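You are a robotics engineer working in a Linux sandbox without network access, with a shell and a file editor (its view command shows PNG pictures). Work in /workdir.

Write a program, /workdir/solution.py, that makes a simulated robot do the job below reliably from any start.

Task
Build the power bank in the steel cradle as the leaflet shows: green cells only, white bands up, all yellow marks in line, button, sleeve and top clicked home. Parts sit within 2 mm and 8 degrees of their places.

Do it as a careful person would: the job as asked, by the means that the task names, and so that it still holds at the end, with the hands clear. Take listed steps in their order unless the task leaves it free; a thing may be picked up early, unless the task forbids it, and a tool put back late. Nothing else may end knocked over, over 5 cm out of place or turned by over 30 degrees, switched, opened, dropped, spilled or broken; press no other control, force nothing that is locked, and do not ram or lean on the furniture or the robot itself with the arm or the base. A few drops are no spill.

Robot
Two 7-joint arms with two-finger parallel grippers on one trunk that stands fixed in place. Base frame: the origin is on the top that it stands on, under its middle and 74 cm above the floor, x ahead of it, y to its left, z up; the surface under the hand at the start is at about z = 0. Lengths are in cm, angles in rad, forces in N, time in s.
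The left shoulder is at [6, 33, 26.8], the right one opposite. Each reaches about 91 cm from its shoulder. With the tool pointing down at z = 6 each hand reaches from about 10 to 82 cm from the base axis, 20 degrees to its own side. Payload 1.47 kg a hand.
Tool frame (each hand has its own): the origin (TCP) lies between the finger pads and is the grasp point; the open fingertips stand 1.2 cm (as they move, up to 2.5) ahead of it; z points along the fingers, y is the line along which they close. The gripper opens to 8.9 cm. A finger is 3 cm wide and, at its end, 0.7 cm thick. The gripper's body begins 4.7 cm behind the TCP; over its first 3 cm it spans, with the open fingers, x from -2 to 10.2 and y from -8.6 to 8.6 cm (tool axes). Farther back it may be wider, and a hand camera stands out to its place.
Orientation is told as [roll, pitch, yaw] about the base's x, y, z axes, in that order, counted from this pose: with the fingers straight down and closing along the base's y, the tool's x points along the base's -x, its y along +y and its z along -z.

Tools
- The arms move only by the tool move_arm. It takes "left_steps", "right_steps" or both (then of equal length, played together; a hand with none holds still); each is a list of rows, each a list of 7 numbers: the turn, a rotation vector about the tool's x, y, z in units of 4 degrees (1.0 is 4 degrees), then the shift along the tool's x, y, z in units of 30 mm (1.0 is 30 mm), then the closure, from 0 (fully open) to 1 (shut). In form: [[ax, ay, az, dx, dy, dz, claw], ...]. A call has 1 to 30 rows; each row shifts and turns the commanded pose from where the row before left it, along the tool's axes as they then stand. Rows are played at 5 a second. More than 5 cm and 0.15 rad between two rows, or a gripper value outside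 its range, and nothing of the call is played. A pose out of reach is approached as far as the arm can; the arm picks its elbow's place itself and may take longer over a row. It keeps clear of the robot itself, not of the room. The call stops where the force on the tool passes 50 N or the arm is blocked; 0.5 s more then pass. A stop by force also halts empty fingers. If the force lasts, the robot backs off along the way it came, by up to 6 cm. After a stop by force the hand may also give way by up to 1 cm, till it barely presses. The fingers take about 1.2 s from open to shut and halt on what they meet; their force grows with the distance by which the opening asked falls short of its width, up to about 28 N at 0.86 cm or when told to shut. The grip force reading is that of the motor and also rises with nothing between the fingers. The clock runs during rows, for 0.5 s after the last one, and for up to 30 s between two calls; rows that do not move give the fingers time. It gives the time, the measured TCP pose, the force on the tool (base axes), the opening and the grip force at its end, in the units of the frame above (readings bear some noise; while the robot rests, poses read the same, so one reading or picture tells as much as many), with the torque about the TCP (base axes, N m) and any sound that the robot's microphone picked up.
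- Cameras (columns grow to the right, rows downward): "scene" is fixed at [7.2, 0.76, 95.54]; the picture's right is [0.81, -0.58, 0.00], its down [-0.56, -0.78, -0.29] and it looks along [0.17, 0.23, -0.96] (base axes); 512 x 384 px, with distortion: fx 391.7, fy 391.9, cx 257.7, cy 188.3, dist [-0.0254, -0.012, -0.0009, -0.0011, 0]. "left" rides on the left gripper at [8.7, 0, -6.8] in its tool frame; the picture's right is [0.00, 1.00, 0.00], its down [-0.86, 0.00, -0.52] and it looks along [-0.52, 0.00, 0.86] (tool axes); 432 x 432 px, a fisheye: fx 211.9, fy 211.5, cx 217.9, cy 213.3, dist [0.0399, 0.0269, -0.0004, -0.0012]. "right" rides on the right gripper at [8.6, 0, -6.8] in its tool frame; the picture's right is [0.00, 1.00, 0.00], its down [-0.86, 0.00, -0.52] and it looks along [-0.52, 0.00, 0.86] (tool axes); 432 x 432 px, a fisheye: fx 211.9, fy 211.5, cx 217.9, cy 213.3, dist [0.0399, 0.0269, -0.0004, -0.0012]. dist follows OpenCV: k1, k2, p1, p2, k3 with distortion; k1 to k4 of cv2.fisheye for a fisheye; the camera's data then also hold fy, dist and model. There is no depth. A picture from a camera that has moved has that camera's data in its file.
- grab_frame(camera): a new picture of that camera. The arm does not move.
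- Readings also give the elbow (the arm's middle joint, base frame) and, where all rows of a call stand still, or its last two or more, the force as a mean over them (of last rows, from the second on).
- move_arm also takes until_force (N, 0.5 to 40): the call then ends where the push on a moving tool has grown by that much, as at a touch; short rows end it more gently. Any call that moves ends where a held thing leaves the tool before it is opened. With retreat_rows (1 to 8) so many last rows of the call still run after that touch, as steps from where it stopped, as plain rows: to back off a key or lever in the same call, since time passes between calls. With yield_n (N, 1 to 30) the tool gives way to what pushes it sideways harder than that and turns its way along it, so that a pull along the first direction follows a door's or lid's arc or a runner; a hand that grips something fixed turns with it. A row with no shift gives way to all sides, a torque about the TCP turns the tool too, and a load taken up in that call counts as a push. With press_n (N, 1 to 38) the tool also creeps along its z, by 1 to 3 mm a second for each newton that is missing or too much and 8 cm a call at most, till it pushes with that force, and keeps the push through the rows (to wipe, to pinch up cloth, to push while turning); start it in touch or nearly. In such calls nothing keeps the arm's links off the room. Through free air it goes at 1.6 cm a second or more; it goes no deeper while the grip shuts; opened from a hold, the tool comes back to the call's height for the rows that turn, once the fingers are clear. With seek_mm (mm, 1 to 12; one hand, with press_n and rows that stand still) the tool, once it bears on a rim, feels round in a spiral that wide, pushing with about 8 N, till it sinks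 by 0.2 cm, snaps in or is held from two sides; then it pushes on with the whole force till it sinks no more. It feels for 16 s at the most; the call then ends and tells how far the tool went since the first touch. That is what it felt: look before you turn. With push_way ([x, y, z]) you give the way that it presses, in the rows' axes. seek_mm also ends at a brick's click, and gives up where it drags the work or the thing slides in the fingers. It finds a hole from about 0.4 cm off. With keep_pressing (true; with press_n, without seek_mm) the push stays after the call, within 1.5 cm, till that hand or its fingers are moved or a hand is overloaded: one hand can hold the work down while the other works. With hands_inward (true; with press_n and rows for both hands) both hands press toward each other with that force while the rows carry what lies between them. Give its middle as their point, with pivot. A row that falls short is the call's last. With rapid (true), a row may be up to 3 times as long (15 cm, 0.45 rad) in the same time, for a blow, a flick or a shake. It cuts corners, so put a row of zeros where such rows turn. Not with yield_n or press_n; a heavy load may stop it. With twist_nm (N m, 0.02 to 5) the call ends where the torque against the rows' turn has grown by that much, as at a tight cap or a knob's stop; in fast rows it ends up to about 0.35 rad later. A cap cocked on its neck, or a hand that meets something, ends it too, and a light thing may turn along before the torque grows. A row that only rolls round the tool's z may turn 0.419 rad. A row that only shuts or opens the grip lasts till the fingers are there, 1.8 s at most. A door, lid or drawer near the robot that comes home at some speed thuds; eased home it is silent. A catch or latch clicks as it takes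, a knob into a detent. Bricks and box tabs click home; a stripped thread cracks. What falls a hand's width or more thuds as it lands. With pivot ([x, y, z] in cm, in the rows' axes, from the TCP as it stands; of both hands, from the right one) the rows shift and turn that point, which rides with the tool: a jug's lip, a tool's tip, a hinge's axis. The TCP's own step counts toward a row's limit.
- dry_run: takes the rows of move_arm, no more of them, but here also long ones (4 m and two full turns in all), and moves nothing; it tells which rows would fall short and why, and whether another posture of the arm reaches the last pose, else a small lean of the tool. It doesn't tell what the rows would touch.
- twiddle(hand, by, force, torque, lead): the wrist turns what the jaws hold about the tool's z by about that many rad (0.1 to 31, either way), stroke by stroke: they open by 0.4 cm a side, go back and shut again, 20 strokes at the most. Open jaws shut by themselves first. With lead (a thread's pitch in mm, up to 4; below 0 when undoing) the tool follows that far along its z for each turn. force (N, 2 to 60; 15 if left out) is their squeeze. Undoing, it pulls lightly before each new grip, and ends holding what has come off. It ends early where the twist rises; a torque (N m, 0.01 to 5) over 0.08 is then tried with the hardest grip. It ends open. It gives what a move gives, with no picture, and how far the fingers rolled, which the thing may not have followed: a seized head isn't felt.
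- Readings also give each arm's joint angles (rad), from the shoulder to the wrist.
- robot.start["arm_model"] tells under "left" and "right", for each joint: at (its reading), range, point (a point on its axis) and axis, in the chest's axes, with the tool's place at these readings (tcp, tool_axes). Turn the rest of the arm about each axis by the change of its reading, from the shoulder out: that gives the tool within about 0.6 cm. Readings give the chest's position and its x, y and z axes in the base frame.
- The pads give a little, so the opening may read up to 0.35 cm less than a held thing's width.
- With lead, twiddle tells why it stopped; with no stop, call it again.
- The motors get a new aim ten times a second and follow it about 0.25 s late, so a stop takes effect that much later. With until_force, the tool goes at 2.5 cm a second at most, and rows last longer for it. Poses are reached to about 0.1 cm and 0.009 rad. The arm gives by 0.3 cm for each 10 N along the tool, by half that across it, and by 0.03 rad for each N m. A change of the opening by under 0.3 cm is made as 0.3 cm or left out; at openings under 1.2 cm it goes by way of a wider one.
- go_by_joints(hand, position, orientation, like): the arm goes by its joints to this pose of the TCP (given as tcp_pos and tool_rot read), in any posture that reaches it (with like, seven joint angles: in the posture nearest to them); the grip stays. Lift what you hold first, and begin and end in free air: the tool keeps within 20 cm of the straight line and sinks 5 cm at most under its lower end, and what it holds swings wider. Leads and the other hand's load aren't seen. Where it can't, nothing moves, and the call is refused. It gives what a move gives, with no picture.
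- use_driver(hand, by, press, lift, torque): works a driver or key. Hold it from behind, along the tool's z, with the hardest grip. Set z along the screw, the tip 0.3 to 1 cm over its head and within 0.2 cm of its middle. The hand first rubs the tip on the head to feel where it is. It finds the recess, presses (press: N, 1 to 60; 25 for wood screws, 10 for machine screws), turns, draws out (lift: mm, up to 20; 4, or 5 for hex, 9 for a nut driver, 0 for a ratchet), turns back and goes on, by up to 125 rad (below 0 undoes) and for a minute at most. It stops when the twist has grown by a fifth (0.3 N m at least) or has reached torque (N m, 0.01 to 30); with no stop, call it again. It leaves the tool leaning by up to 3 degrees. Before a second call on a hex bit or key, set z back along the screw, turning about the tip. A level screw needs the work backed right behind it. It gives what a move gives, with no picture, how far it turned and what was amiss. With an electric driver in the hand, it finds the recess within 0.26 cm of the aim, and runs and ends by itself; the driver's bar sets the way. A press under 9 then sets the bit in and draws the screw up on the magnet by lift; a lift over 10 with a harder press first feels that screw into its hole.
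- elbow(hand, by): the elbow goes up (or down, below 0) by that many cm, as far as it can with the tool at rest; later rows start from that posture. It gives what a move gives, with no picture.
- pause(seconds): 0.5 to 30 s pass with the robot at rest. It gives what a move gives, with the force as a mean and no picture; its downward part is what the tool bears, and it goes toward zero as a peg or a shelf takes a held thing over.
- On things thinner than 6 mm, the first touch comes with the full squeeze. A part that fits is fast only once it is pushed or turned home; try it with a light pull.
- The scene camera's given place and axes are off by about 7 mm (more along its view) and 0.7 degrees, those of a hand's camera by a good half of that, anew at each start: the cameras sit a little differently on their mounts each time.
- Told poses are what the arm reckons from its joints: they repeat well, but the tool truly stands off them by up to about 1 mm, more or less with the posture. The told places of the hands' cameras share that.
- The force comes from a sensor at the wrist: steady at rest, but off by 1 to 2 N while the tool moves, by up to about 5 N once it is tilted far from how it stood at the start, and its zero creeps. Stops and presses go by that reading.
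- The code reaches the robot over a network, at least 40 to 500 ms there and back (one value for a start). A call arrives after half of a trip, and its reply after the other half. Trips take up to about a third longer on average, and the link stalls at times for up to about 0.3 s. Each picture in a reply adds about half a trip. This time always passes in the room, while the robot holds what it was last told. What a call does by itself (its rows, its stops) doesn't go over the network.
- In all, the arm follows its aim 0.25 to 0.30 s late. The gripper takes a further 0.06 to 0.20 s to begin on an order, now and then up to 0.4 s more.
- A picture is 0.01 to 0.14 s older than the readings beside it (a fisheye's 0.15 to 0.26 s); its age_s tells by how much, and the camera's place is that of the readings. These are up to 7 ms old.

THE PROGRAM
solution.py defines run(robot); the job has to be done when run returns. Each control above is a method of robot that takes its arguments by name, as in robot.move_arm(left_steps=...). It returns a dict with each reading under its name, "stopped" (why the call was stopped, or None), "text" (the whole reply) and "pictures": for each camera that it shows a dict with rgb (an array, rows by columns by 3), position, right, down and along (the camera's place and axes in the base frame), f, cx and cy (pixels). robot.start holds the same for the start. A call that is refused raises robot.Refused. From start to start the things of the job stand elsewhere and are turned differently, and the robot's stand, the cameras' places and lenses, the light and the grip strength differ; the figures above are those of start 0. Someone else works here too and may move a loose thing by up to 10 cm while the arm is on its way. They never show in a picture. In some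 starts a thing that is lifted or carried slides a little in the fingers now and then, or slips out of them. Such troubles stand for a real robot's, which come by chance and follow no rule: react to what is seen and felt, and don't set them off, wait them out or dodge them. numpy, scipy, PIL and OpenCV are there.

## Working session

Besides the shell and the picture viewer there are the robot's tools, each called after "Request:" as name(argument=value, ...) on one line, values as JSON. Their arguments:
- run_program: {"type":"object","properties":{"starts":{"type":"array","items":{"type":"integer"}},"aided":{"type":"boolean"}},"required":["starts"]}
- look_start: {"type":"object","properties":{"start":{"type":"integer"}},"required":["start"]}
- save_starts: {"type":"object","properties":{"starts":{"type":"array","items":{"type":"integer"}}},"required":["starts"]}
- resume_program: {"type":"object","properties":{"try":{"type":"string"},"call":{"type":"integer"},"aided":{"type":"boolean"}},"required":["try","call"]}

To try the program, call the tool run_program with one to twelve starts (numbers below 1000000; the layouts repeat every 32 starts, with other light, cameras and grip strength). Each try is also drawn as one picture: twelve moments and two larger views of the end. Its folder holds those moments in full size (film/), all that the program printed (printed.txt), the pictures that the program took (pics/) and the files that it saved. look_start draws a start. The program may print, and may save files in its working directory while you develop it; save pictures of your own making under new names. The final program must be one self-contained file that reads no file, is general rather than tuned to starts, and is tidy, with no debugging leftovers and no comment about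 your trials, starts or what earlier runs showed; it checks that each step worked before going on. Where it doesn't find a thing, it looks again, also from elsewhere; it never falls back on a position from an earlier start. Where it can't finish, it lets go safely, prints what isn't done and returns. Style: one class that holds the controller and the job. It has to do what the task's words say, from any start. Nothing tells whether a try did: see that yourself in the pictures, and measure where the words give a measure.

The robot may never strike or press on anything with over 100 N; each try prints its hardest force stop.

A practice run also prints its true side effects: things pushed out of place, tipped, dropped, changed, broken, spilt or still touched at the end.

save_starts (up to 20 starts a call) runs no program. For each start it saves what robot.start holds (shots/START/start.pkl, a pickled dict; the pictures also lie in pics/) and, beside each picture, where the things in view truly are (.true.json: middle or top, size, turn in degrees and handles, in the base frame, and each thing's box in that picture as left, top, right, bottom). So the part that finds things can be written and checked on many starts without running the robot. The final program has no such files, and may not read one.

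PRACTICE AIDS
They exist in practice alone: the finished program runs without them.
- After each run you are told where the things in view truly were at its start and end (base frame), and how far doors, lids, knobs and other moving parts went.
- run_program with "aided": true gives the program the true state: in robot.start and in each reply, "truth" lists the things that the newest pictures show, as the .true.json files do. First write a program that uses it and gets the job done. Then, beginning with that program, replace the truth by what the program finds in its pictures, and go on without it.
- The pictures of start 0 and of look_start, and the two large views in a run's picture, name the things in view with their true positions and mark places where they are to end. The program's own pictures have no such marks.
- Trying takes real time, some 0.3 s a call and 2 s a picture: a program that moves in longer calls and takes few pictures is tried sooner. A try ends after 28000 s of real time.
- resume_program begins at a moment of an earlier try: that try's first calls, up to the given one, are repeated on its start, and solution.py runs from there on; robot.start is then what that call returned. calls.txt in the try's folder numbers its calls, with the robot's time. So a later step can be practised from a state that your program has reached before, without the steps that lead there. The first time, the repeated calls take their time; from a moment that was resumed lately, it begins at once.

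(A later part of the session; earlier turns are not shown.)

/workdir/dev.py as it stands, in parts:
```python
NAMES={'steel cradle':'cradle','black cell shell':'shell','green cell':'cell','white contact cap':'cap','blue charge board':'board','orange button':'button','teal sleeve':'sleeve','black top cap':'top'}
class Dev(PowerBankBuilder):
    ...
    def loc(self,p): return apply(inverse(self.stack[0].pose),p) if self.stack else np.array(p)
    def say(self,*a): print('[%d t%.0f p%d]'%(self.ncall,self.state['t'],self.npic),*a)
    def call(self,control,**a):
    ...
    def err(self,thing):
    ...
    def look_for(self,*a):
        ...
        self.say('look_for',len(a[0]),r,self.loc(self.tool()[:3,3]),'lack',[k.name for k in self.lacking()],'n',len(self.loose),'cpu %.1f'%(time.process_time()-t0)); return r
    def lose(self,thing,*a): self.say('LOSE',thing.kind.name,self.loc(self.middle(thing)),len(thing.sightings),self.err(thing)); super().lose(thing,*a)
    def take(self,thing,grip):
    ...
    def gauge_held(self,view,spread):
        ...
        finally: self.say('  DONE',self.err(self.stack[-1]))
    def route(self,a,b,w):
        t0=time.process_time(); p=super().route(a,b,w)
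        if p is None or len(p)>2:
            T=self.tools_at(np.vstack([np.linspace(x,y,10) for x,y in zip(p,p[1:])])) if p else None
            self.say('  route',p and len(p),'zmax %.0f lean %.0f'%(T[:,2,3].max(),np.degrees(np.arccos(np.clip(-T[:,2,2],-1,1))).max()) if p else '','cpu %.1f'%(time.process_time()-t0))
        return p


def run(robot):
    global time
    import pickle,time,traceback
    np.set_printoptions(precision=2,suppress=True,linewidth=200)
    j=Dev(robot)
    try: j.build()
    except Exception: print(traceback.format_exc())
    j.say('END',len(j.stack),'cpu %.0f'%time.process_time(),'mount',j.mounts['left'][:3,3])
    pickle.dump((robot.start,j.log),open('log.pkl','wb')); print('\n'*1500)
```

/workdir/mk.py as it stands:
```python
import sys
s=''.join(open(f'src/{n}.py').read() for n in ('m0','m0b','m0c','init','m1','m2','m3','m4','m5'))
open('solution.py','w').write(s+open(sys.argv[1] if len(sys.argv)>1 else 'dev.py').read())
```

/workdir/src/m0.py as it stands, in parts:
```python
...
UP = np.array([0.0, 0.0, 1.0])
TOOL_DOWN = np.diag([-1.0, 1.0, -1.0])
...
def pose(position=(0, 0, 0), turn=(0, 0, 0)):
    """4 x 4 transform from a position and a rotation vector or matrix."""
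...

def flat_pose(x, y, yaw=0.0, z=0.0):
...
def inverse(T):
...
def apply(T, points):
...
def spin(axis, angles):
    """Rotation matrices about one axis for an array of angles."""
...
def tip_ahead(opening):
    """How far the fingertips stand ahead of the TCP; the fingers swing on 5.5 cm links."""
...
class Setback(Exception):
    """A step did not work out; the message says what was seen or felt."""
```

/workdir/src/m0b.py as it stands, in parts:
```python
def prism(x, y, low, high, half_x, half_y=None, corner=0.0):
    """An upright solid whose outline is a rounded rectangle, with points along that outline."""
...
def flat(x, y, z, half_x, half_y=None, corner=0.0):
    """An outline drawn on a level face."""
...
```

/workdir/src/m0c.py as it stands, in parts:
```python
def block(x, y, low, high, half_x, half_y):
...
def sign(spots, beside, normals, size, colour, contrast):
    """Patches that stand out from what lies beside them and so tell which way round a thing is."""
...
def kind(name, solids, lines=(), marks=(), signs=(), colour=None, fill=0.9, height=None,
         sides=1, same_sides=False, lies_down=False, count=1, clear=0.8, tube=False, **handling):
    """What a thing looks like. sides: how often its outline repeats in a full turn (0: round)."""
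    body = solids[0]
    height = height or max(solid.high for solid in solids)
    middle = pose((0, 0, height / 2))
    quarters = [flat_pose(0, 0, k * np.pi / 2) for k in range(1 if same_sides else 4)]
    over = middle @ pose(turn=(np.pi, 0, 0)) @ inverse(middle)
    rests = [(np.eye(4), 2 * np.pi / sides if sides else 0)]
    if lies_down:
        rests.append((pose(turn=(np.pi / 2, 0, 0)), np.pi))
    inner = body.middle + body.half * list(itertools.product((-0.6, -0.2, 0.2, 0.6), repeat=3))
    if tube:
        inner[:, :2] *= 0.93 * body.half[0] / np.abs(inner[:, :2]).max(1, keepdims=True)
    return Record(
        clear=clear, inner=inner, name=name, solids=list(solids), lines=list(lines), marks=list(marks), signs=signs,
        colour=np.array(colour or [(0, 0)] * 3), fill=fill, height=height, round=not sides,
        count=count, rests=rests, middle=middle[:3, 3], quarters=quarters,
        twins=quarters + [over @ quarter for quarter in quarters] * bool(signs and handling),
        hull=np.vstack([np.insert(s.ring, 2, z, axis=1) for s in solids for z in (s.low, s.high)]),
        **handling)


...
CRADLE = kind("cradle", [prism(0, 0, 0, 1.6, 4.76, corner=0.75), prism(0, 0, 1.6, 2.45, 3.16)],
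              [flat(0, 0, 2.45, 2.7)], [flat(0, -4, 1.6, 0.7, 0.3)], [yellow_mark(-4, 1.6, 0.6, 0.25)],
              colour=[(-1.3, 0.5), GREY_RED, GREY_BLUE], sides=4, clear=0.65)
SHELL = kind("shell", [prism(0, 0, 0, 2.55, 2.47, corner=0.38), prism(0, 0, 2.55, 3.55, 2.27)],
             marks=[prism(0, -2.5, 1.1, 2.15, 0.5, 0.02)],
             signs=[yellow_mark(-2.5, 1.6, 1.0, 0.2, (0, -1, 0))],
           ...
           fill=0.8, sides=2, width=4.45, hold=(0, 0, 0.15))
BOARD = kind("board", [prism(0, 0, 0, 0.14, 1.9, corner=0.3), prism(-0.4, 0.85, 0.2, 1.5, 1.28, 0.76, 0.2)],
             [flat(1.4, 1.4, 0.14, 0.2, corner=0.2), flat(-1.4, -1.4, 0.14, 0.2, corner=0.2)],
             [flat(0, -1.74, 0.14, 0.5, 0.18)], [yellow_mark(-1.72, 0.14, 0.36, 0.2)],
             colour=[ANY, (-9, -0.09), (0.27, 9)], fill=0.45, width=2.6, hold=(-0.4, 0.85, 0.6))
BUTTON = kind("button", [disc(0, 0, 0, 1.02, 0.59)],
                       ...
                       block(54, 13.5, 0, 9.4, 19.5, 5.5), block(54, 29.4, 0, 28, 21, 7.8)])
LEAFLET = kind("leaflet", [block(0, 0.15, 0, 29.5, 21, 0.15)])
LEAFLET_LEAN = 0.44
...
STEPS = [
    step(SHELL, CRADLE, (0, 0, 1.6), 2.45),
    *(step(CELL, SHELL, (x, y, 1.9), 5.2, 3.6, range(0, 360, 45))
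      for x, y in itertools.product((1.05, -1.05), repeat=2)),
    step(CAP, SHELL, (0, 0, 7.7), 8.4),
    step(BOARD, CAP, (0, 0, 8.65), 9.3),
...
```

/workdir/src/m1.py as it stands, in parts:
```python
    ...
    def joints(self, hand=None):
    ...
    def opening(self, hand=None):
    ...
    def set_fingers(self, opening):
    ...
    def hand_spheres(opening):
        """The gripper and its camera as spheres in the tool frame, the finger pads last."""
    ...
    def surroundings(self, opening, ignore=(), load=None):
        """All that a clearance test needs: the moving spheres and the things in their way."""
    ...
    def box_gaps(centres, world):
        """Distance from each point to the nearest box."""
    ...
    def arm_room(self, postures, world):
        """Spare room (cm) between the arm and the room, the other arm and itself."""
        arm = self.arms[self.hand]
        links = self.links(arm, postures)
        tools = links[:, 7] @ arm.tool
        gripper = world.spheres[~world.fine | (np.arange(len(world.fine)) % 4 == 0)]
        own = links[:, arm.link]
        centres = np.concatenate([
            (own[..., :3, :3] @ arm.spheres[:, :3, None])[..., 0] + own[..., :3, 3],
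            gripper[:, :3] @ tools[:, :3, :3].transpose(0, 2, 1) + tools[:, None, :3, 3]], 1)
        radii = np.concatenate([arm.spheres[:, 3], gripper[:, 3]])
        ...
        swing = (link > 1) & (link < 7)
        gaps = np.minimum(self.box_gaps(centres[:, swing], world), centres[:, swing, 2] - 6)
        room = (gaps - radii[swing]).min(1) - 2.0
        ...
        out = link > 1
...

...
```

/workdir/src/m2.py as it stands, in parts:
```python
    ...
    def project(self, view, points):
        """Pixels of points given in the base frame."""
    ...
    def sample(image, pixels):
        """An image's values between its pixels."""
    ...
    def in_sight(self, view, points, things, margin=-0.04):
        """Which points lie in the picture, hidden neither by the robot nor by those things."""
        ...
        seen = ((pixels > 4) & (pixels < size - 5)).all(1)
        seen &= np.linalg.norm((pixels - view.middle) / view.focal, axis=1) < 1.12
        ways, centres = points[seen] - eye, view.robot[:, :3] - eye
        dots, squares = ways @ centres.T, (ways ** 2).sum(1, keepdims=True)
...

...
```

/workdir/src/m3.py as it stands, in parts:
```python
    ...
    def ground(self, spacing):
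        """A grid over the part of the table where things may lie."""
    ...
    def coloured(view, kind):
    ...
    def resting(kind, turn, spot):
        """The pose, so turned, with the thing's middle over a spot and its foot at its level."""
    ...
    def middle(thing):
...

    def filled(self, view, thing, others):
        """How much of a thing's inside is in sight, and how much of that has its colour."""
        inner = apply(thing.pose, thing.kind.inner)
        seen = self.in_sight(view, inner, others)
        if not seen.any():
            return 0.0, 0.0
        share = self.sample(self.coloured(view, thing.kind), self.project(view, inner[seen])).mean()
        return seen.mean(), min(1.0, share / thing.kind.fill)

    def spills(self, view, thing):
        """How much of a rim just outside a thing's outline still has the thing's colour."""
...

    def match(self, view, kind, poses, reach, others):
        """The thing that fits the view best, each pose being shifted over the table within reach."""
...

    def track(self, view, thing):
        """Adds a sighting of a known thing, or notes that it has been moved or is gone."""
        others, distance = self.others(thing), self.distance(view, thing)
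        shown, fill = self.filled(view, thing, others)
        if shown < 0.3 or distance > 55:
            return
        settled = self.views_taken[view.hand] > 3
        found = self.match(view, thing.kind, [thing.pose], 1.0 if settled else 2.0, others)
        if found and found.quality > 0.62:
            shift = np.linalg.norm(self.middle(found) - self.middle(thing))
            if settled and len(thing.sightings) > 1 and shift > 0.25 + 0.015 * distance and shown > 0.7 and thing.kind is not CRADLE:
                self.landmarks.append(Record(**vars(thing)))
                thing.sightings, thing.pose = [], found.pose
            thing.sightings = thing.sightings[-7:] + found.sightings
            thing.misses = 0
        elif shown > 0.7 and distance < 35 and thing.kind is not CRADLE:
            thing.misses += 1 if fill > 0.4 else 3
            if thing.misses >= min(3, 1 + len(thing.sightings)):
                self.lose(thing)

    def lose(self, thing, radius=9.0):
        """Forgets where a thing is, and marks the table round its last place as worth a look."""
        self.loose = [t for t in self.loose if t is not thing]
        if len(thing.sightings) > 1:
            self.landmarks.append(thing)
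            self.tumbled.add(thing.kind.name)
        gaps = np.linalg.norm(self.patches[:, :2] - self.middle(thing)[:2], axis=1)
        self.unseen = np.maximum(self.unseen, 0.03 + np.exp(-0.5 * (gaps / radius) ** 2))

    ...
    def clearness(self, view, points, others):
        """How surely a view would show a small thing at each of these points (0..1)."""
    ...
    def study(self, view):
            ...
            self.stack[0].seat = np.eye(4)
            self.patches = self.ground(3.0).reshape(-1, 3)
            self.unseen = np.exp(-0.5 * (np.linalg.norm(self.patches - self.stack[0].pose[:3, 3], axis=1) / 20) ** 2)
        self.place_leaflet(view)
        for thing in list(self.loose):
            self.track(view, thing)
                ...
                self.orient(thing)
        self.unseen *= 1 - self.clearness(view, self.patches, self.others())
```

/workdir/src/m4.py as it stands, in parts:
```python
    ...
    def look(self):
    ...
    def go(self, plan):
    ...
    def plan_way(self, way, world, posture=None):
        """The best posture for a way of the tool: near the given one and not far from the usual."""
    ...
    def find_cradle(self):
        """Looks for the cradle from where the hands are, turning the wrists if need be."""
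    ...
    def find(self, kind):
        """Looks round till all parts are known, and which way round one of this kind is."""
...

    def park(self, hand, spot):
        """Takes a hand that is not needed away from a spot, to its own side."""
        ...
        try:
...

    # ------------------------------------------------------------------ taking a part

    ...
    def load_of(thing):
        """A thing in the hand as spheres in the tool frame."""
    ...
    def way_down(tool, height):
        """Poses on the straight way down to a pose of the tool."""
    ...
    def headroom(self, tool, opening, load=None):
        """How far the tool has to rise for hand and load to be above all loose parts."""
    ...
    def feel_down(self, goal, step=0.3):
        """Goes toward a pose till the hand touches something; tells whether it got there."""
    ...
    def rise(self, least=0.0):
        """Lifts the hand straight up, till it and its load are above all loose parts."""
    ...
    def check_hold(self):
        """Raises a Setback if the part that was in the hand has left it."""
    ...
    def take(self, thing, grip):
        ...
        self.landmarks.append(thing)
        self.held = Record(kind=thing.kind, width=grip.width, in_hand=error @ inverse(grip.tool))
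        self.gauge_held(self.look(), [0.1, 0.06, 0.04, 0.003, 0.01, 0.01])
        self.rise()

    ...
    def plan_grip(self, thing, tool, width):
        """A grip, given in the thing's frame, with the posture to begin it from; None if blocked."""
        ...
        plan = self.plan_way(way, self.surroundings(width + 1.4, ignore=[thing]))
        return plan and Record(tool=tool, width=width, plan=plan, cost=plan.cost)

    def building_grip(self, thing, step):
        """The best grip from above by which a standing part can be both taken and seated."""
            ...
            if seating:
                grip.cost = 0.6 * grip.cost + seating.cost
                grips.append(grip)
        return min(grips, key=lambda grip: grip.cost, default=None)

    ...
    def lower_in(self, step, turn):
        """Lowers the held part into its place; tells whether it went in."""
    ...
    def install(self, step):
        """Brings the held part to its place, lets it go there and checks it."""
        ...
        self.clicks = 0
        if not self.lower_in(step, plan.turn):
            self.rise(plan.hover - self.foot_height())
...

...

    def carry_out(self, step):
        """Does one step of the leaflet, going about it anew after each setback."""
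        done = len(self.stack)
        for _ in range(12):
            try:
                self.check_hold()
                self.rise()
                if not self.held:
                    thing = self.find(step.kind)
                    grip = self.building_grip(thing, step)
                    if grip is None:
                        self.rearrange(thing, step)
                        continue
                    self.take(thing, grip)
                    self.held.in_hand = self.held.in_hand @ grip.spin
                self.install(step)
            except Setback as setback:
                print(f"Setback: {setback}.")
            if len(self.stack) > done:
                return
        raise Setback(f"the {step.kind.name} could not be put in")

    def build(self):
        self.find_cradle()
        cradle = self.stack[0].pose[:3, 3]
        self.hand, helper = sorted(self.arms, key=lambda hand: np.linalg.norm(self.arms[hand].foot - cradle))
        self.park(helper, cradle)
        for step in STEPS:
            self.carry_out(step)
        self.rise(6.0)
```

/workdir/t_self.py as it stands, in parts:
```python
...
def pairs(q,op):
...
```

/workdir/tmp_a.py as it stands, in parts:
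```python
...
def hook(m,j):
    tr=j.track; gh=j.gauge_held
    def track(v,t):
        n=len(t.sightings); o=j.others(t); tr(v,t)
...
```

View /workdir/v/a.png

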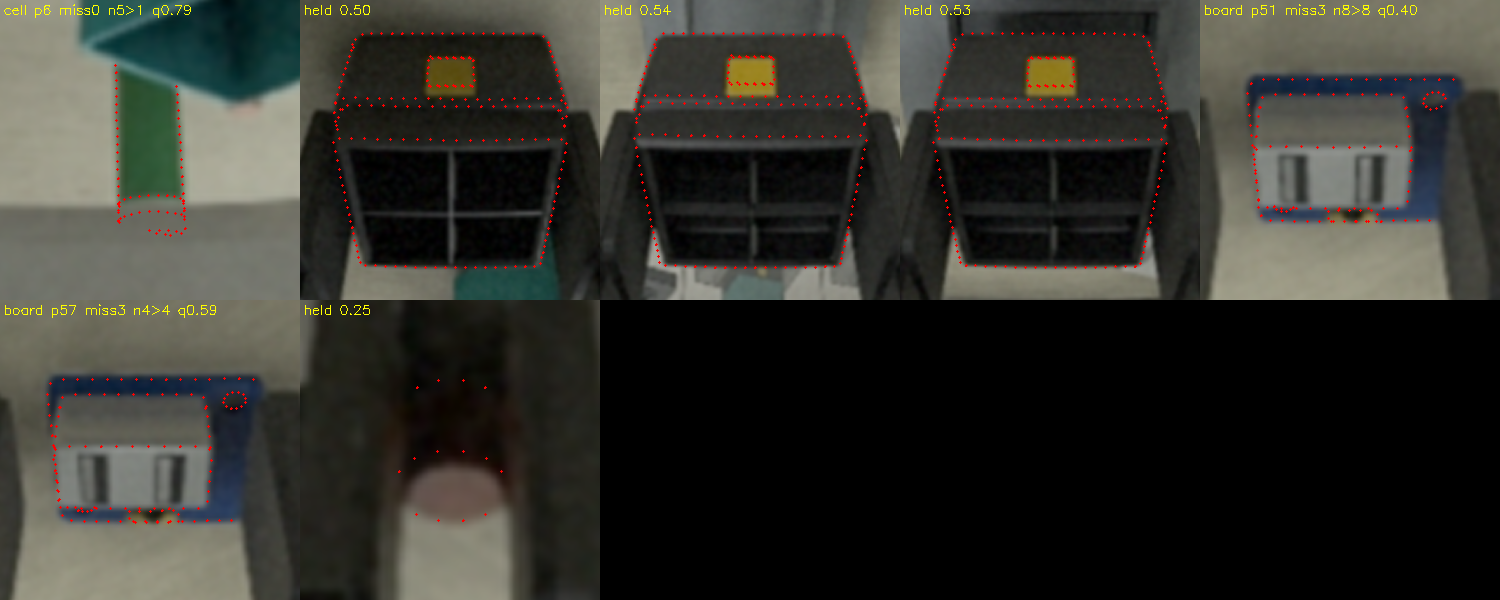

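```bash
cd /workdir && cat > src/m5.py <<'E'

    # ------------------------------------------------------------------ moving a part elsewhere

    def free_spots(self, thing):
        """Places on the table that are seen to be free and easy to reach, best first."""
        room = self.box_gaps(self.patches + UP, self.surroundings(0, ignore=[thing]))
        reach = np.linalg.norm(self.patches - self.arms[self.main].foot, axis=1)
        local = apply(inverse(self.stack[0].pose), self.patches)
        worth = (np.minimum(room, 8) - 0.3 * np.maximum(np.abs(reach - 42) - 8, 0)
                 - 0.05 * np.linalg.norm(local, axis=1) - 5 * self.unseen)
        worth[(room < 4) | (local[:, 1] < -28) | (local[:, 1] > 12) | (local[:, 0] > 15)] = -np.inf
        spots = []
        while len(spots) < 6 and np.isfinite(worth.max()):
            spots.append(self.patches[worth.argmax()])
            worth[np.linalg.norm(self.patches - spots[-1], axis=1) < 5] = -np.inf
        return spots

    def plan_putting(self, thing, held, posture):
        """A free spot, and a way down to it, for a part so held; held.stand is how it is to stand."""
        world = self.surroundings(held.width + 1.4, ignore=[thing])
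        for spot in self.free_spots(thing):
            plans = []
            for yaw in np.arange(12) * np.pi / 6:
                tool = self.resting(thing.kind, flat_pose(0, 0, yaw) @ held.stand, spot) @ inverse(held.in_hand)
                height = max(self.headroom(tool, held.width, self.load_of(held)), self.headroom(tool, held.width + 1.4))
                plan = self.plan_way(self.way_down(tool, height), world, posture)
                if plan:
                    plan.tool = tool
                    plans.append(plan)
            if plans:
                return min(plans, key=lambda plan: plan.cost)

    def put_down(self):
        """Sets the held part down on a free spot and lets it settle there."""
        held = self.held
        plan = self.plan_putting(held, held, self.joints())
        if plan is None:
            raise Setback(f"there is no free spot for the {held.kind.name}")
        self.go(plan)
        self.feel_down(pose(1.2 * UP) @ plan.tool, 0.8)
        self.feel_down(pose(-0.5 * UP) @ plan.tool, 0.15)
        held.pose, held.sightings, self.held = self.tool() @ held.in_hand, [], None
        self.set_fingers(held.width + 1.4)
        self.call("pause", seconds=1.0)
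        self.rise()
        self.lose(held, 4.0)
        self.look()

    def level_closings(self, thing):
        """The level directions along which the fingers could close on a part, with its width."""
        kind, (x, y, z) = thing.kind, thing.pose[:3, :3].T
        if kind.round and abs(z[2]) > 0.7:
            ways = [(spin(z, angle) @ x, kind.width) for angle in np.arange(6) * np.pi / 6]
        elif kind.round:
            ways = [(np.cross(z, UP) / np.linalg.norm(z[:2]), kind.width), (z, kind.height)]
        elif kind is BOARD:
            ways = [(x, kind.width), (y, 1.5)] if z[2] > 0.9 else [(x, 3.8), (y, 3.8)]
        else:
            ways = [(x, kind.width), (y, kind.width), (z, kind.height)]
        return [(side * way, width) for way, width in ways for side in (1, -1) if abs(way[2]) < 0.3]

    def turning_grips(self, thing):
        """Grips, leaning this way or that, with the turn toward upright that each allows."""
        kind, up, grips = thing.kind, thing.pose[:3, 2], []
        upright = up[2] > 0.95
        aim = apply(thing.pose, np.add(kind.hold, 0.5 * UP) if upright else kind.middle)
        tips_over = 0.6 < kind.height / kind.width < 1.4
        for closing, width in self.level_closings(thing):
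            down = np.cross(closing, np.cross(closing, UP)) / np.linalg.norm(closing[:2])
            straight = pose(aim, np.column_stack([np.cross(closing, down), closing, down]))
            needed = 0 if upright or abs(closing @ up) > 0.5 else np.arctan2(np.cross(up, UP) @ closing, up[2])
            turns = {0.0, *(np.sign(needed) * min(abs(needed), most) for most in (1.92, 1.75, np.pi / 2, 1.1 if tips_over else np.pi / 2))}
            for turn, lean, beside in itertools.product(turns, np.radians(np.arange(-40, 76, 5)), (0, 0.5, -0.5, 0.9, -0.9)):
                if not -0.7 < lean + turn < 1.33:
                    continue
                stand = pose(turn=closing * turn) @ pose(turn=thing.pose[:3, :3])
                tool = straight @ pose(turn=(0, lean, 0)) @ pose((beside, 0, 0))
                put = self.resting(kind, stand, (0, 0, 0)) @ inverse(thing.pose) @ tool
                depth = min(0.8, *((T[2, 3] - 1.5 * abs(T[2, 0]) - 0.12) / -T[2, 2] for T in (tool, put)))
                if depth > 0.1:
                    worth = (4 * abs(turn) + 3 * min(depth, 0.5) - 0.5 * abs(beside)
                             - max(0, -lean, -lean - turn) - 0.5 * max(0, lean, lean + turn))
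                    tool = inverse(thing.pose) @ tool @ pose((0, 0, depth - tip_ahead(width)))
                    grips.append(Record(worth=worth, tool=tool, width=width, stand=stand, turn=turn))
        return sorted(grips, key=lambda grip: -grip.worth)

    def plan_turning(self, thing):
        """The best grip by which this hand can move a part to a free spot, nearer to upright."""
        best, puts = None, 0
        for option in self.turning_grips(thing):
            if best and option.worth < best.worth - 0.15 or puts > 12:
                break
            held = Record(kind=thing.kind, width=option.width, in_hand=inverse(option.tool), stand=option.stand)
            put = self.resting(thing.kind, option.stand, (0, 0, 0)) @ option.tool
            body = self.hand_spheres(option.width + 1.4)[0]
            if (apply(put, body[:, :3])[:, 2] - body[:, 3]).min() < 0.5:
                continue
            grip = self.plan_grip(thing, option.tool, option.width)
            if grip and (best is None or grip.cost < best.cost):
                puts += 1
                if self.plan_putting(thing, held, grip.plan.posture):
                    grip.stand, grip.worth, best = option.stand, best.worth if best else option.worth, grip
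        return best

    def rearrange(self, thing):
        """Takes up a part that cannot be built in as it lies, with the other hand if need be."""
        grip = self.plan_turning(thing)
        if grip is None:
            spot = self.middle(thing)
            self.park(spot)
            self.hand = self.helper
            self.look_for(spot[None] + thing.kind.height * UP, np.ones(1))
            grip = any(thing is t for t in self.loose) and self.plan_turning(thing)
        if not grip:
            raise Setback(f"neither hand can get at the {thing.kind.name}")
        self.take(thing, grip)
E
python3 - <<'E'
def sub(f,*pairs):
    s=open(f).read()
    for a,b in zip(pairs[::2],pairs[1::2]):
        assert s.count(a)>=1,(f,a)
        s=s.replace(a,b)
    open(f,'w').write(s)
open('/workdir/ed.py','w').write('''def sub(f,*pairs):
    f='/workdir/'+(f if '.' in f else f'src/{f}.py'); s=open(f).read()
    for a,b in zip(pairs[::2],pairs[1::2]):
        assert s.count(a)==1,(f,s.count(a),a)
        s=s.replace(a,b)
    open(f,'w').write(s)
def between(f,a,b,new):
    f='/workdir/'+(f if '.' in f else f'src/{f}.py'); s=open(f).read(); i=s.index(a); k=s.index(b,i+1) if b else len(s)
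    open(f,'w').write(s[:i]+new+s[k:])
''')
E
python3 - <<'E'
from ed import *
sub('m2',"""        seen &= np.linalg.norm((pixels - view.middle) / view.focal, axis=1) < 1.12
""","""        angles = (pixels - view.middle) / view.focal
        seen &= (np.linalg.norm(angles, axis=1) < 1.12) & (angles[:, 1] < 0.62)  # lens rim, palm
""")
sub('m1',"centres[:, swing, 2] - 6)","centres[:, swing, 2] - 1.5)")
sub('m0c',"marks=[prism(0, -2.5, 1.1, 2.15, 0.5, 0.02)],","lines=[flat(0, 0, 3.55, 2.08)], marks=[prism(0, -2.5, 1.1, 2.35, 0.5, 0.02)],",
 'LEAFLET = kind("leaflet", [block(0, 0.15, 0, 29.5, 21, 0.15)])','LEAFLET = kind("leaflet", [block(0, 0.15, 0, 29.5, 21, 0.15), block(0, 0, 9, 30, 21, 1.2)])',
 "fill=0.45, width=2.6","fill=0.55, width=2.6")
between('m3',"    def filled(","    def spills(",'''    def filled(self, view, thing, others):
        """How much of a thing's inside is in sight, and how much of that has its colour."""
        inner = apply(thing.pose, thing.kind.inner)
        seen = self.in_sight(view, inner, others)
        bare = seen & self.in_sight(view, inner, [Record(kind=thing.kind.cover, pose=thing.pose)])
        share = self.sample(self.coloured(view, thing.kind), self.project(view, inner[bare]))
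        return seen.mean(), min(1.0, share.mean() / thing.kind.fill) if len(share) > 4 else 0.5

''')
sub('m0c',"tube=False, **handling):","tube=False, cover=(), **handling):","        clear=clear,","        cover=Record(solids=cover), clear=clear,",
 "BOARD = kind(\"board\", [prism(0, 0, 0, 0.14, 1.9, corner=0.3), prism(-0.4, 0.85, 0.2, 1.5, 1.28, 0.76, 0.2)],",
 "SOCKETS = prism(-0.4, 0.85, 0.2, 1.5, 1.28, 0.76, 0.2)\nBOARD = kind(\"board\", [prism(0, 0, 0, 0.14, 1.9, corner=0.3), SOCKETS],","fill=0.55, width=2.6","fill=0.55, cover=[SOCKETS], width=2.6")
between('m3',"    def track(","    def lose(",'''    def track(self, view, thing):
        """Adds a sighting of a known thing, or notes that it has been moved or is gone."""
        others, distance = self.others(thing), self.distance(view, thing)
        shown, fill = self.filled(view, thing, others)
        if shown < 0.3 or distance > 55:
            return
        settled = self.views_taken[view.hand] > 3 and len(thing.sightings) > 1
        plain = shown > 0.7 and distance < 35 and thing.kind is not CRADLE
        for reach in (0.25, 1.0) if settled else (2.0,):
            found = self.match(view, thing.kind, [thing.pose], reach, others)
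            if found and found.sightings[0].support * min(1, 0.45 + found.fill) > 0.65 * thing.kind.clear:
                break
        else:
            thing.misses += plain * (1 if fill > 0.4 else 3)
            if thing.misses >= min(3, 1 + len(thing.sightings)):
                self.lose(thing)
            return
        if settled and np.linalg.norm(self.middle(found) - self.middle(thing)) > 0.25 + 0.015 * distance:
            if not plain:
                return
            self.landmarks.append(Record(**vars(thing)))
            thing.sightings, thing.pose = [], found.pose
        thing.sightings, thing.misses = thing.sightings[-7:] + found.sightings, 0

''')
sub('m3',"""        self.unseen *= 1 - self.clearness(view, self.patches, self.others())
""","""        self.unseen *= 1 - self.clearness(view, self.patches, self.others())
        overhead = Record(**vars(view))
""".replace("        overhead = Record(**vars(view))\n",""),
"""        gaps = np.linalg.norm(self.patches[:, :2] - self.middle(thing)[:2], axis=1)
""","""        gaps = np.linalg.norm(self.patches[:, :2] - self.middle(thing)[:2], axis=1)
""",
"""            self.patches = self.ground(3.0).reshape(-1, 3)
""","""            patches = self.ground(3.0).reshape(-1, 3)
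            x, y, _ = apply(inverse(self.stack[0].pose), patches).T
            self.patches = patches[((y < 15) | (x > 22)) & (np.maximum(abs(x), abs(y)) > 5) & ((abs(x - 18) > 2.5) | (abs(y + 3.5) > 11))]
""")
between('m4',"    def park(","    # ------------------------------------------------------------------ taking",'''    def park(self, spot):
        """Takes the hand away from a spot, to its own side, to make room for the other one."""
        if np.linalg.norm(self.tool()[:2, 3] - spot[:2]) > 42:
            return
        world, plans = self.surroundings(self.opening()), []
        for bearing, radius, yaw in itertools.product((-0.5, 0, 0.5), (26, 34), np.arange(4) * np.pi / 2):
            tool = pose(self.arms[self.hand].foot) @ flat_pose(0, 0, bearing) @ flat_pose(radius, 0, yaw, 36) @ pose(turn=TOOL_DOWN)
            plan = self.plan_way([tool], world)
            if plan:
                plan.cost -= 0.5 * min(45, np.linalg.norm(tool[:2, 3] - spot[:2]))
                plans.append(plan)
        if plans:
            self.go(min(plans, key=lambda plan: plan.cost))

''')
sub('m4',"""in_hand=error @ inverse(grip.tool))
        self.gauge_held(self.look(), [0.1, 0.06, 0.04, 0.003, 0.01, 0.01])
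""","""in_hand=error @ inverse(grip.tool) @ grip.spin,
                           stand=grip.stand, tries=grip.tries)
        self.gauge_held(self.look(), [0.1, 0.06, 0.04, 0.003, 0.01, 0.01])
""","Record(tool=tool, width=width, plan=plan, cost=plan.cost)","Record(tool=tool, width=width, plan=plan, cost=plan.cost, spin=np.eye(4), stand=np.eye(4), tries=0)",
"                grip.cost = 0.6 * grip.cost + seating.cost\n","                grip.cost, grip.tries = 0.6 * grip.cost + seating.cost, 2\n",
"        if not self.lower_in(step, plan.turn):","        if not self.lower_in(step, plan.turn) and not self.clicks:")
between('m4',"    def carry_out(",None,'''    def carry_out(self, step):
        """Does one step of the leaflet, going about it anew after each setback."""
        done = len(self.stack)
        for _ in range(24):
            try:
                self.check_hold()
                self.rise()
                if self.held and self.held.tries:
                    self.held.tries -= 1
                    self.install(step)
                elif self.held:
                    self.put_down()
                elif self.hand != self.main:
                    self.park(self.stack[0].pose[:3, 3])
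                    self.hand = self.main
                else:
                    thing = self.find(step.kind)
                    grip = self.building_grip(thing, step)
                    self.take(thing, grip) if grip else self.rearrange(thing)
            except Setback as setback:
                print(f"Setback: {setback}.")
            if len(self.stack) > done:
                return
        raise Setback(f"the {step.kind.name} could not be put in")

    def build(self):
        self.find_cradle()
        cradle = self.stack[0].pose[:3, 3]
        self.main, self.helper = sorted(self.arms, key=lambda hand: np.linalg.norm(self.arms[hand].foot - cradle))
        self.hand = self.helper
        for step in STEPS:
            self.carry_out(step)
        self.rise(6.0)
''')
sub('dev.py',"""    j=Dev(robot)
""","""    import sys; out=sys.stdout; sys.stdout=open('dev.txt','w',buffering=1)
    j=Dev(robot)
""","""    pickle.dump((robot.start,j.log),open('log.pkl','wb')); print('\\n'*1500)""","""    pickle.dump((robot.start,j.log),open('log.pkl','wb')); sys.stdout.close(); sys.stdout=out
    print('stack',len(j.stack),'setbacks',open('dev.txt').read().count('Setback:'))""",
"""    def route(self""","""    def plan_turning(self,thing):
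        t0=time.process_time(); g=super().plan_turning(thing)
        if g:
            T=thing.pose@g.tool; P=g.stand@g.tool
            self.say('  turning',self.hand,self.err(thing),'lean %.0f -> %.0f'%(np.degrees(np.arcsin(T[2,0])),np.degrees(np.arcsin(P[2,0]))),'w',g.width,'worth %.1f'%g.worth,'cpu %.1f'%(time.process_time()-t0))
        else: self.say('  turning NONE',self.hand,self.err(thing),self.loc(self.middle(thing)),'cpu %.1f'%(time.process_time()-t0))
        return g
    def put_down(self):
        k=self.held.kind; super().put_down(); self.say('  put down',self.loc(self.tool()[:3,3]),[(self.loc(t['centre']),t['tilt']) for t in self.truth if NAMES.get(t['name'])==k.name])
    def route(self""")
E
cat > dg.py <<'E'
import sys,glob,re
for d in sorted(sum((glob.glob(f'runs/{a}*') for a in sys.argv[1:]),[])):
    try: L=open(d+'/dev.txt').read().split('\n')
    except OSError: print(d,'no log'); continue
    print('###',d[5:]); last=None; n=0
    for l in L:
        keep=any(k in l for k in ('Setback','LOSE','turning','put down','END','Error','not seen','proud','seek','File "')) or ('stopped' in l and 'touch' not in l and 'left the tool' not in l)
        m=re.search(r'(held|stack|DONE|take).* err \[([^\]]*)\] (\S+) tilt (\d+)/(\d+)',l)
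        if m:
            e=[abs(float(x)) for x in m[2].split()]; keep|=max(e)>0.22 or abs(float(m[3]))>3 or abs(int(m[4])-int(m[5]))>3
        m=re.search(r'held s(\S+) \[([^\]]*)\]',l)
        if m: keep|=max(abs(float(x)) for x in m[2].split())>0.25
        if keep:
            if l==last: n+=1; continue
            if n: print('   x',n); n=0
            print(l[:175]); last=l
E
python3 mk.py && python3 -c "import solution"; df -h /workdir | tail -1
```

```text
/dev/vda        252G  2.1G   80G   3% /
```

Request:
run_program(starts=[203,200,107,112,121,212], aided=true)

```text
start 203: the program ran to its end; ended at 797 s after 455 calls; force stops 0; side effects: none; picture: runs/015_start203/film.png
truly, at the start (base frame, cm): black cell shell middle [71.0, 44.4, 1.8], turned 58.0 degrees; green cell middle [32.8, 47.7, 3.3], turned -146.0 degrees; green cell middle [44.4, 30.3, 3.3], turned -84.0 degrees; green cell middle [35.8, 34.7, 3.3], turned 52.0 degrees; green cell middle [53.1, 53.3, 3.3], turned 115.0 degrees; white contact cap middle [66.6, 28.3, 0.8], turned -162.0 degrees; blue charge board middle [41.5, 41.2, 0.8], turned 5.0 degrees; orange button middle [47.6, 52.7, 0.6], turned -53.0 degrees; teal sleeve middle [61.7, 46.3, 2.7], turned -167.0 degrees; black top cap middle [76.9, 38.0, 0.6], turned 97.0 degrees; wiring chart middle [38.9, -27.6, 14.0], turned -135.0 degrees; phone tester middle [18.1, -25.9, 4.7], turned -135.0 degrees; bench supply middle [27.6, -16.3, 4.0], turned -135.0 degrees; bench meter middle [37.2, -6.8, 4.0], turned -135.0 degrees; red test plug middle [17.5, -9.6, 0.6], turned -135.0 degrees
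truly, at the end (base frame, cm): black cell shell middle [56.2, 31.4, 3.4], turned -135.0 degrees; blue charge board middle [56.2, 31.4, 9.4], turned -135.0 degrees; orange button middle [55.6, 31.9, 9.8], turned 81.0 degrees; teal sleeve middle [56.2, 31.4, 6.9], turned 135.0 degrees; black top cap middle [56.2, 31.4, 9.7], turned -135.0 degrees; steel cradle middle [56.3, 31.4, 1.2], turned -135.0 degrees; rusty cell middle [44.1, 18.1, 3.8], turned -135.0 degrees; wiring chart middle [38.9, -27.6, 14.0], turned -135.0 degrees; power bank leaflet middle [73.9, 13.8, 13.3], turned -135.0 degrees; wooden cell stand middle [41.1, 21.1, 1.1], turned -135.0 degrees; yellow test plug middle [40.1, 13.1, 0.6], turned -135.0 degrees; phone tester middle [18.1, -25.9, 4.7], turned -135.0 degrees; bench supply middle [27.6, -16.3, 4.0], turned -135.0 degrees; short yellow lead middle [28.6, 16.6, 0.3]; bench meter middle [37.2, -6.8, 4.0], turned -135.0 degrees; yellow test plug middle [32.2, 5.1, 0.6], turned -135.0 degrees
stack 11 setbacks 3

start 200: the program ran to its end; ended at 408 s after 212 calls; force stops 0; side effects: pb cell1 is still touched; picture: runs/015_start200/film.png
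truly, at the start (base frame, cm): black cell shell middle [34.5, 36.4, 1.8], turned -81.0 degrees; green cell middle [36.8, 18.3, 3.3], turned 106.0 degrees; green cell middle [9.5, 23.7, 3.3], turned -171.0 degrees; green cell middle [15.0, 39.3, 3.3], turned 107.0 degrees; green cell middle [41.3, 17.6, 3.3], turned 36.0 degrees; white contact cap middle [16.7, 23.3, 0.8], turned 136.0 degrees; blue charge board middle [5.0, 11.0, 0.8], turned 67.0 degrees; orange button middle [23.3, 21.9, 0.6], turned 102.0 degrees; teal sleeve middle [42.0, 35.2, 2.7], turned 100.0 degrees; black top cap middle [25.0, 40.2, 0.6], turned -15.0 degrees; bench meter middle [46.1, -13.5, 4.0], turned -90.0 degrees; steel cradle middle [32.6, 27.0, 1.2], turned -90.0 degrees; rusty cell middle [33.4, 9.0, 3.8], turned -90.0 degrees; yellow test plug middle [34.1, 2.6, 0.6], turned -90.0 degrees; yellow test plug middle [34.1, -8.6, 0.6], turned -90.0 degrees; wooden cell stand middle [29.1, 9.0, 1.1], turned -90.0 degrees
truly, at the end (base frame, cm): black cell shell middle [32.6, 27.0, 3.4], turned -90.0 degrees; green cell middle [28.2, 1.8, 11.2], turned 163.0 degrees; green cell middle [36.8, 45.0, 3.3], turned -43.0 degrees; white contact cap middle [16.7, 23.3, 0.8], turned 136.0 degrees; blue charge board middle [5.0, 11.0, 0.8], turned 67.0 degrees; orange button middle [23.3, 21.9, 0.6], turned 102.0 degrees; teal sleeve middle [42.0, 35.2, 2.7], turned 100.0 degrees; black top cap middle [25.0, 40.2, 0.6], turned -15.0 degrees; wooden cell stand middle [29.1, 9.0, 1.1], turned -90.0 degrees; yellow test plug middle [34.1, 2.6, 0.6], turned -90.0 degrees; short yellow lead middle [23.5, -3.0, 0.3]; yellow test plug middle [34.1, -8.6, 0.6], turned -90.0 degrees; blue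 test plug middle [34.1, -13.4, 0.6], turned -90.0 degrees; steel cradle middle [32.6, 27.0, 1.2], turned -90.0 degrees; short blue lead middle [23.5, -19.0, 0.3]; bench meter middle [46.1, -13.5, 4.0], turned -90.0 degrees
stack 4 setbacks 22

start 107: the program ran to its end; ended at 4602 s after 1993 calls; force stops 0; side effects: none; picture: runs/015_start107/film.png
truly, at the start (base frame, cm): black cell shell middle [71.0, 44.4, 1.8], turned 58.0 degrees; green cell middle [32.8, 47.7, 3.3], turned -146.0 degrees; green cell middle [44.4, 30.3, 3.3], turned -84.0 degrees; green cell middle [35.8, 34.7, 3.3], turned 52.0 degrees; green cell middle [53.1, 53.3, 3.3], turned 115.0 degrees; white contact cap middle [66.6, 28.3, 0.8], turned -162.0 degrees; blue charge board middle [41.5, 41.2, 0.8], turned 5.0 degrees; orange button middle [47.6, 52.7, 0.6], turned -53.0 degrees; teal sleeve middle [61.7, 46.3, 2.7], turned -167.0 degrees; black top cap middle [76.9, 38.0, 0.6], turned 97.0 degrees; wiring chart middle [38.9, -27.6, 14.0], turned -135.0 degrees; bench supply middle [27.6, -16.3, 4.0], turned -135.0 degrees; phone tester middle [18.1, -25.9, 4.7], turned -135.0 degrees; bench meter middle [37.2, -6.8, 4.0], turned -135.0 degrees; steel cradle middle [56.3, 31.4, 1.2], turned -135.0 degrees; red test plug middle [17.5, -9.6, 0.6], turned -135.0 degrees
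truly, at the end (base frame, cm): black cell shell middle [37.9, 24.8, 4.7], turned 46.0 degrees; green cell middle [32.8, 47.7, 3.3], turned -146.0 degrees; green cell middle [44.4, 30.3, 3.3], turned -84.0 degrees; green cell middle [35.8, 34.7, 3.3], turned 52.0 degrees; green cell middle [53.1, 53.3, 3.3], turned 115.0 degrees; white contact cap middle [66.6, 28.3, 0.8], turned -162.0 degrees; blue charge board middle [41.5, 41.2, 0.8], turned 5.0 degrees; orange button middle [47.6, 52.7, 0.6], turned -53.0 degrees; teal sleeve middle [61.7, 46.3, 2.7], turned -167.0 degrees; black top cap middle [76.9, 38.0, 0.6], turned 97.0 degrees; steel cradle middle [56.3, 31.4, 1.2], turned -135.0 degrees; wiring chart middle [38.9, -27.6, 14.0], turned -135.0 degrees; rusty cell middle [44.1, 18.1, 3.8], turned -135.0 degrees; wooden cell stand middle [41.1, 21.1, 1.1], turned -135.0 degrees; power bank leaflet middle [73.9, 13.8, 13.3], turned -135.0 degrees; bench supply middle [27.6, -16.3, 4.0], turned -135.0 degrees
stack 1 setbacks 23

start 112: the program ran to its end; ended at 739 s after 437 calls; force stops 0; side effects: none; picture: runs/015_start112/film.png
truly, at the start (base frame, cm): black cell shell middle [57.5, 51.9, 1.8], turned 134.0 degrees; green cell middle [59.6, 23.5, 3.3], turned -59.0 degrees; green cell middle [49.9, 26.1, 3.3], turned 73.0 degrees; green cell middle [48.3, 5.5, 3.3], turned -129.0 degrees; green cell middle [62.9, 20.7, 3.3], turned -49.0 degrees; white contact cap middle [62.9, 42.7, 0.8], turned 74.0 degrees; blue charge board middle [39.2, 47.3, 0.8], turned -75.0 degrees; orange button middle [70.7, 43.8, 0.6], turned -127.0 degrees; teal sleeve middle [49.4, 40.9, 2.7], turned 102.0 degrees; black top cap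 middle [42.0, 35.5, 0.6], turned -126.0 degrees; wiring chart middle [38.9, -27.6, 14.0], turned -135.0 degrees; bench supply middle [27.6, -16.3, 4.0], turned -135.0 degrees; phone tester middle [18.1, -25.9, 4.7], turned -135.0 degrees; bench meter middle [37.2, -6.8, 4.0], turned -135.0 degrees; red test plug middle [17.5, -9.6, 0.6], turned -135.0 degrees; steel cradle middle [56.3, 31.4, 1.2], turned -135.0 degrees
truly, at the end (base frame, cm): black cell shell middle [56.3, 31.4, 3.4], turned -135.0 degrees; blue charge board middle [56.3, 31.5, 9.4], turned -135.0 degrees; orange button middle [55.7, 32.1, 9.8], turned 68.0 degrees; teal sleeve middle [56.3, 31.4, 6.9], turned 45.0 degrees; black top cap middle [56.3, 31.4, 9.7], turned -135.0 degrees; wiring chart middle [38.9, -27.6, 14.0], turned -135.0 degrees; steel cradle middle [56.3, 31.4, 1.2], turned -135.0 degrees; bench supply middle [27.6, -16.3, 4.0], turned -135.0 degrees; rusty cell middle [44.1, 18.1, 3.8], turned -135.0 degrees; phone tester middle [18.1, -25.9, 4.7], turned -135.0 degrees; power bank leaflet middle [74.7, 15.1, 13.3], turned -135.0 degrees; wooden cell stand middle [41.1, 21.1, 1.1], turned -135.0 degrees; bench meter middle [37.2, -6.8, 4.0], turned -135.0 degrees; yellow test plug middle [40.1, 13.1, 0.6], turned -135.0 degrees; red test plug middle [17.5, -9.6, 0.6], turned -135.0 degrees; blue test plug middle [20.9, -6.2, 0.6], turned -135.0 degrees
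stack 11 setbacks 3

start 121: the program ran to its end; ended at 658 s after 360 calls; force stops 0; side effects: none; picture: runs/015_start121/film.png
truly, at the start (base frame, cm): black cell shell middle [30.6, 39.2, 1.8], turned -30.0 degrees; green cell middle [64.0, 22.0, 3.3], turned 76.0 degrees; green cell middle [67.5, 27.2, 3.3], turned 105.0 degrees; green cell middle [38.3, 42.1, 3.3], turned -127.0 degrees; green cell middle [56.8, 15.5, 3.3], turned -73.0 degrees; white contact cap middle [71.1, 34.5, 0.8], turned -103.0 degrees; blue charge board middle [54.2, 53.2, 0.8], turned -69.0 degrees; orange button middle [52.7, 16.9, 0.6], turned -135.0 degrees; teal sleeve middle [68.1, 48.0, 2.7], turned 112.0 degrees; black top cap middle [43.1, 38.0, 0.6], turned -109.0 degrees; wiring chart middle [38.9, -27.6, 14.0], turned -135.0 degrees; phone tester middle [18.1, -25.9, 4.7], turned -135.0 degrees; bench supply middle [27.6, -16.3, 4.0], turned -135.0 degrees; wooden cell stand middle [41.1, 21.1, 1.1], turned -135.0 degrees; rusty cell middle [44.1, 18.1, 3.8], turned -135.0 degrees; steel cradle middle [56.3, 31.4, 1.2], turned -135.0 degrees
truly, at the end (base frame, cm): black cell shell middle [56.2, 31.4, 3.4], turned -135.0 degrees; blue charge board middle [56.2, 31.5, 9.4], turned -135.0 degrees; orange button middle [55.6, 32.0, 9.8], turned 1.0 degrees; teal sleeve middle [56.2, 31.4, 6.9], turned 135.0 degrees; black top cap middle [56.2, 31.4, 9.7], turned -135.0 degrees; wiring chart middle [38.9, -27.6, 14.0], turned -135.0 degrees; steel cradle middle [56.3, 31.4, 1.2], turned -135.0 degrees; rusty cell middle [44.1, 18.1, 3.8], turned -135.0 degrees; power bank leaflet middle [74.6, 14.3, 13.3], turned -134.0 degrees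; wooden cell stand middle [41.1, 21.1, 1.1], turned -135.0 degrees; phone tester middle [18.1, -25.9, 4.7], turned -135.0 degrees; bench supply middle [27.6, -16.3, 4.0], turned -135.0 degrees; yellow test plug middle [40.1, 13.1, 0.6], turned -135.0 degrees; bench meter middle [37.2, -6.8, 4.0], turned -135.0 degrees; short yellow lead middle [28.6, 16.6, 0.3]; red test plug middle [17.5, -9.6, 0.6], turned -135.0 degrees
stack 11 setbacks 0

start 212: the program ran to its end; ended at 1120 s after 357 calls; force stops 0; side effects: none; picture: runs/015_start212/film.png
truly, at the start (base frame, cm): black cell shell middle [10.1, 58.5, 1.8], turned 62.0 degrees; green cell middle [38.0, 40.2, 3.3], turned 26.0 degrees; green cell middle [39.8, 35.4, 3.3], turned 30.0 degrees; green cell middle [16.8, 31.3, 3.3], turned -7.0 degrees; green cell middle [39.5, 27.6, 3.3], turned -125.0 degrees; white contact cap middle [16.7, 48.9, 0.8], turned -108.0 degrees; blue charge board middle [26.0, 54.0, 0.8], turned -31.0 degrees; orange button middle [4.8, 40.7, 0.6], turned 145.0 degrees; teal sleeve middle [31.1, 32.1, 2.7], turned 60.0 degrees; black top cap middle [16.7, 37.6, 0.6], turned -25.0 degrees; wiring chart middle [57.0, -12.0, 14.0], turned -90.0 degrees; bench meter middle [41.1, 1.5, 4.0], turned -90.0 degrees; bench supply middle [41.1, -12.0, 4.0], turned -90.0 degrees; blue test plug middle [29.1, 1.6, 0.6], turned -90.0 degrees; yellow test plug middle [29.1, 6.4, 0.6], turned -90.0 degrees; blue test plug middle [29.1, -9.6, 0.6], turned -90.0 degrees
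truly, at the end (base frame, cm): black cell shell middle [27.6, 42.0, 3.4], turned -90.0 degrees; green cell middle [28.7, 40.9, 5.2], turned 23.0 degrees; green cell middle [28.7, 43.0, 5.2], turned 59.0 degrees; white contact cap middle [27.8, 42.1, 8.5], turned -90.0 degrees; blue charge board middle [27.8, 42.1, 9.5], turned -90.0 degrees; orange button middle [4.8, 40.7, 0.6], turned 145.0 degrees; teal sleeve middle [31.1, 32.1, 2.7], turned 60.0 degrees; black top cap middle [16.7, 37.6, 0.6], turned -25.0 degrees; rusty cell middle [28.4, 24.0, 3.8], turned -90.0 degrees; wooden cell stand middle [24.1, 24.0, 1.1], turned -90.0 degrees; steel cradle middle [27.6, 42.0, 1.2], turned -90.0 degrees; yellow test plug middle [29.2, 17.6, 0.6], turned -90.0 degrees; short yellow lead middle [18.5, 12.0, 0.3]; yellow test plug middle [29.1, 6.4, 0.6], turned -90.0 degrees; bench meter middle [41.1, 1.5, 4.0], turned -90.0 degrees; power bank leaflet middle [52.8, 46.7, 13.3], turned -89.0 degrees
stack 8 setbacks 15
```

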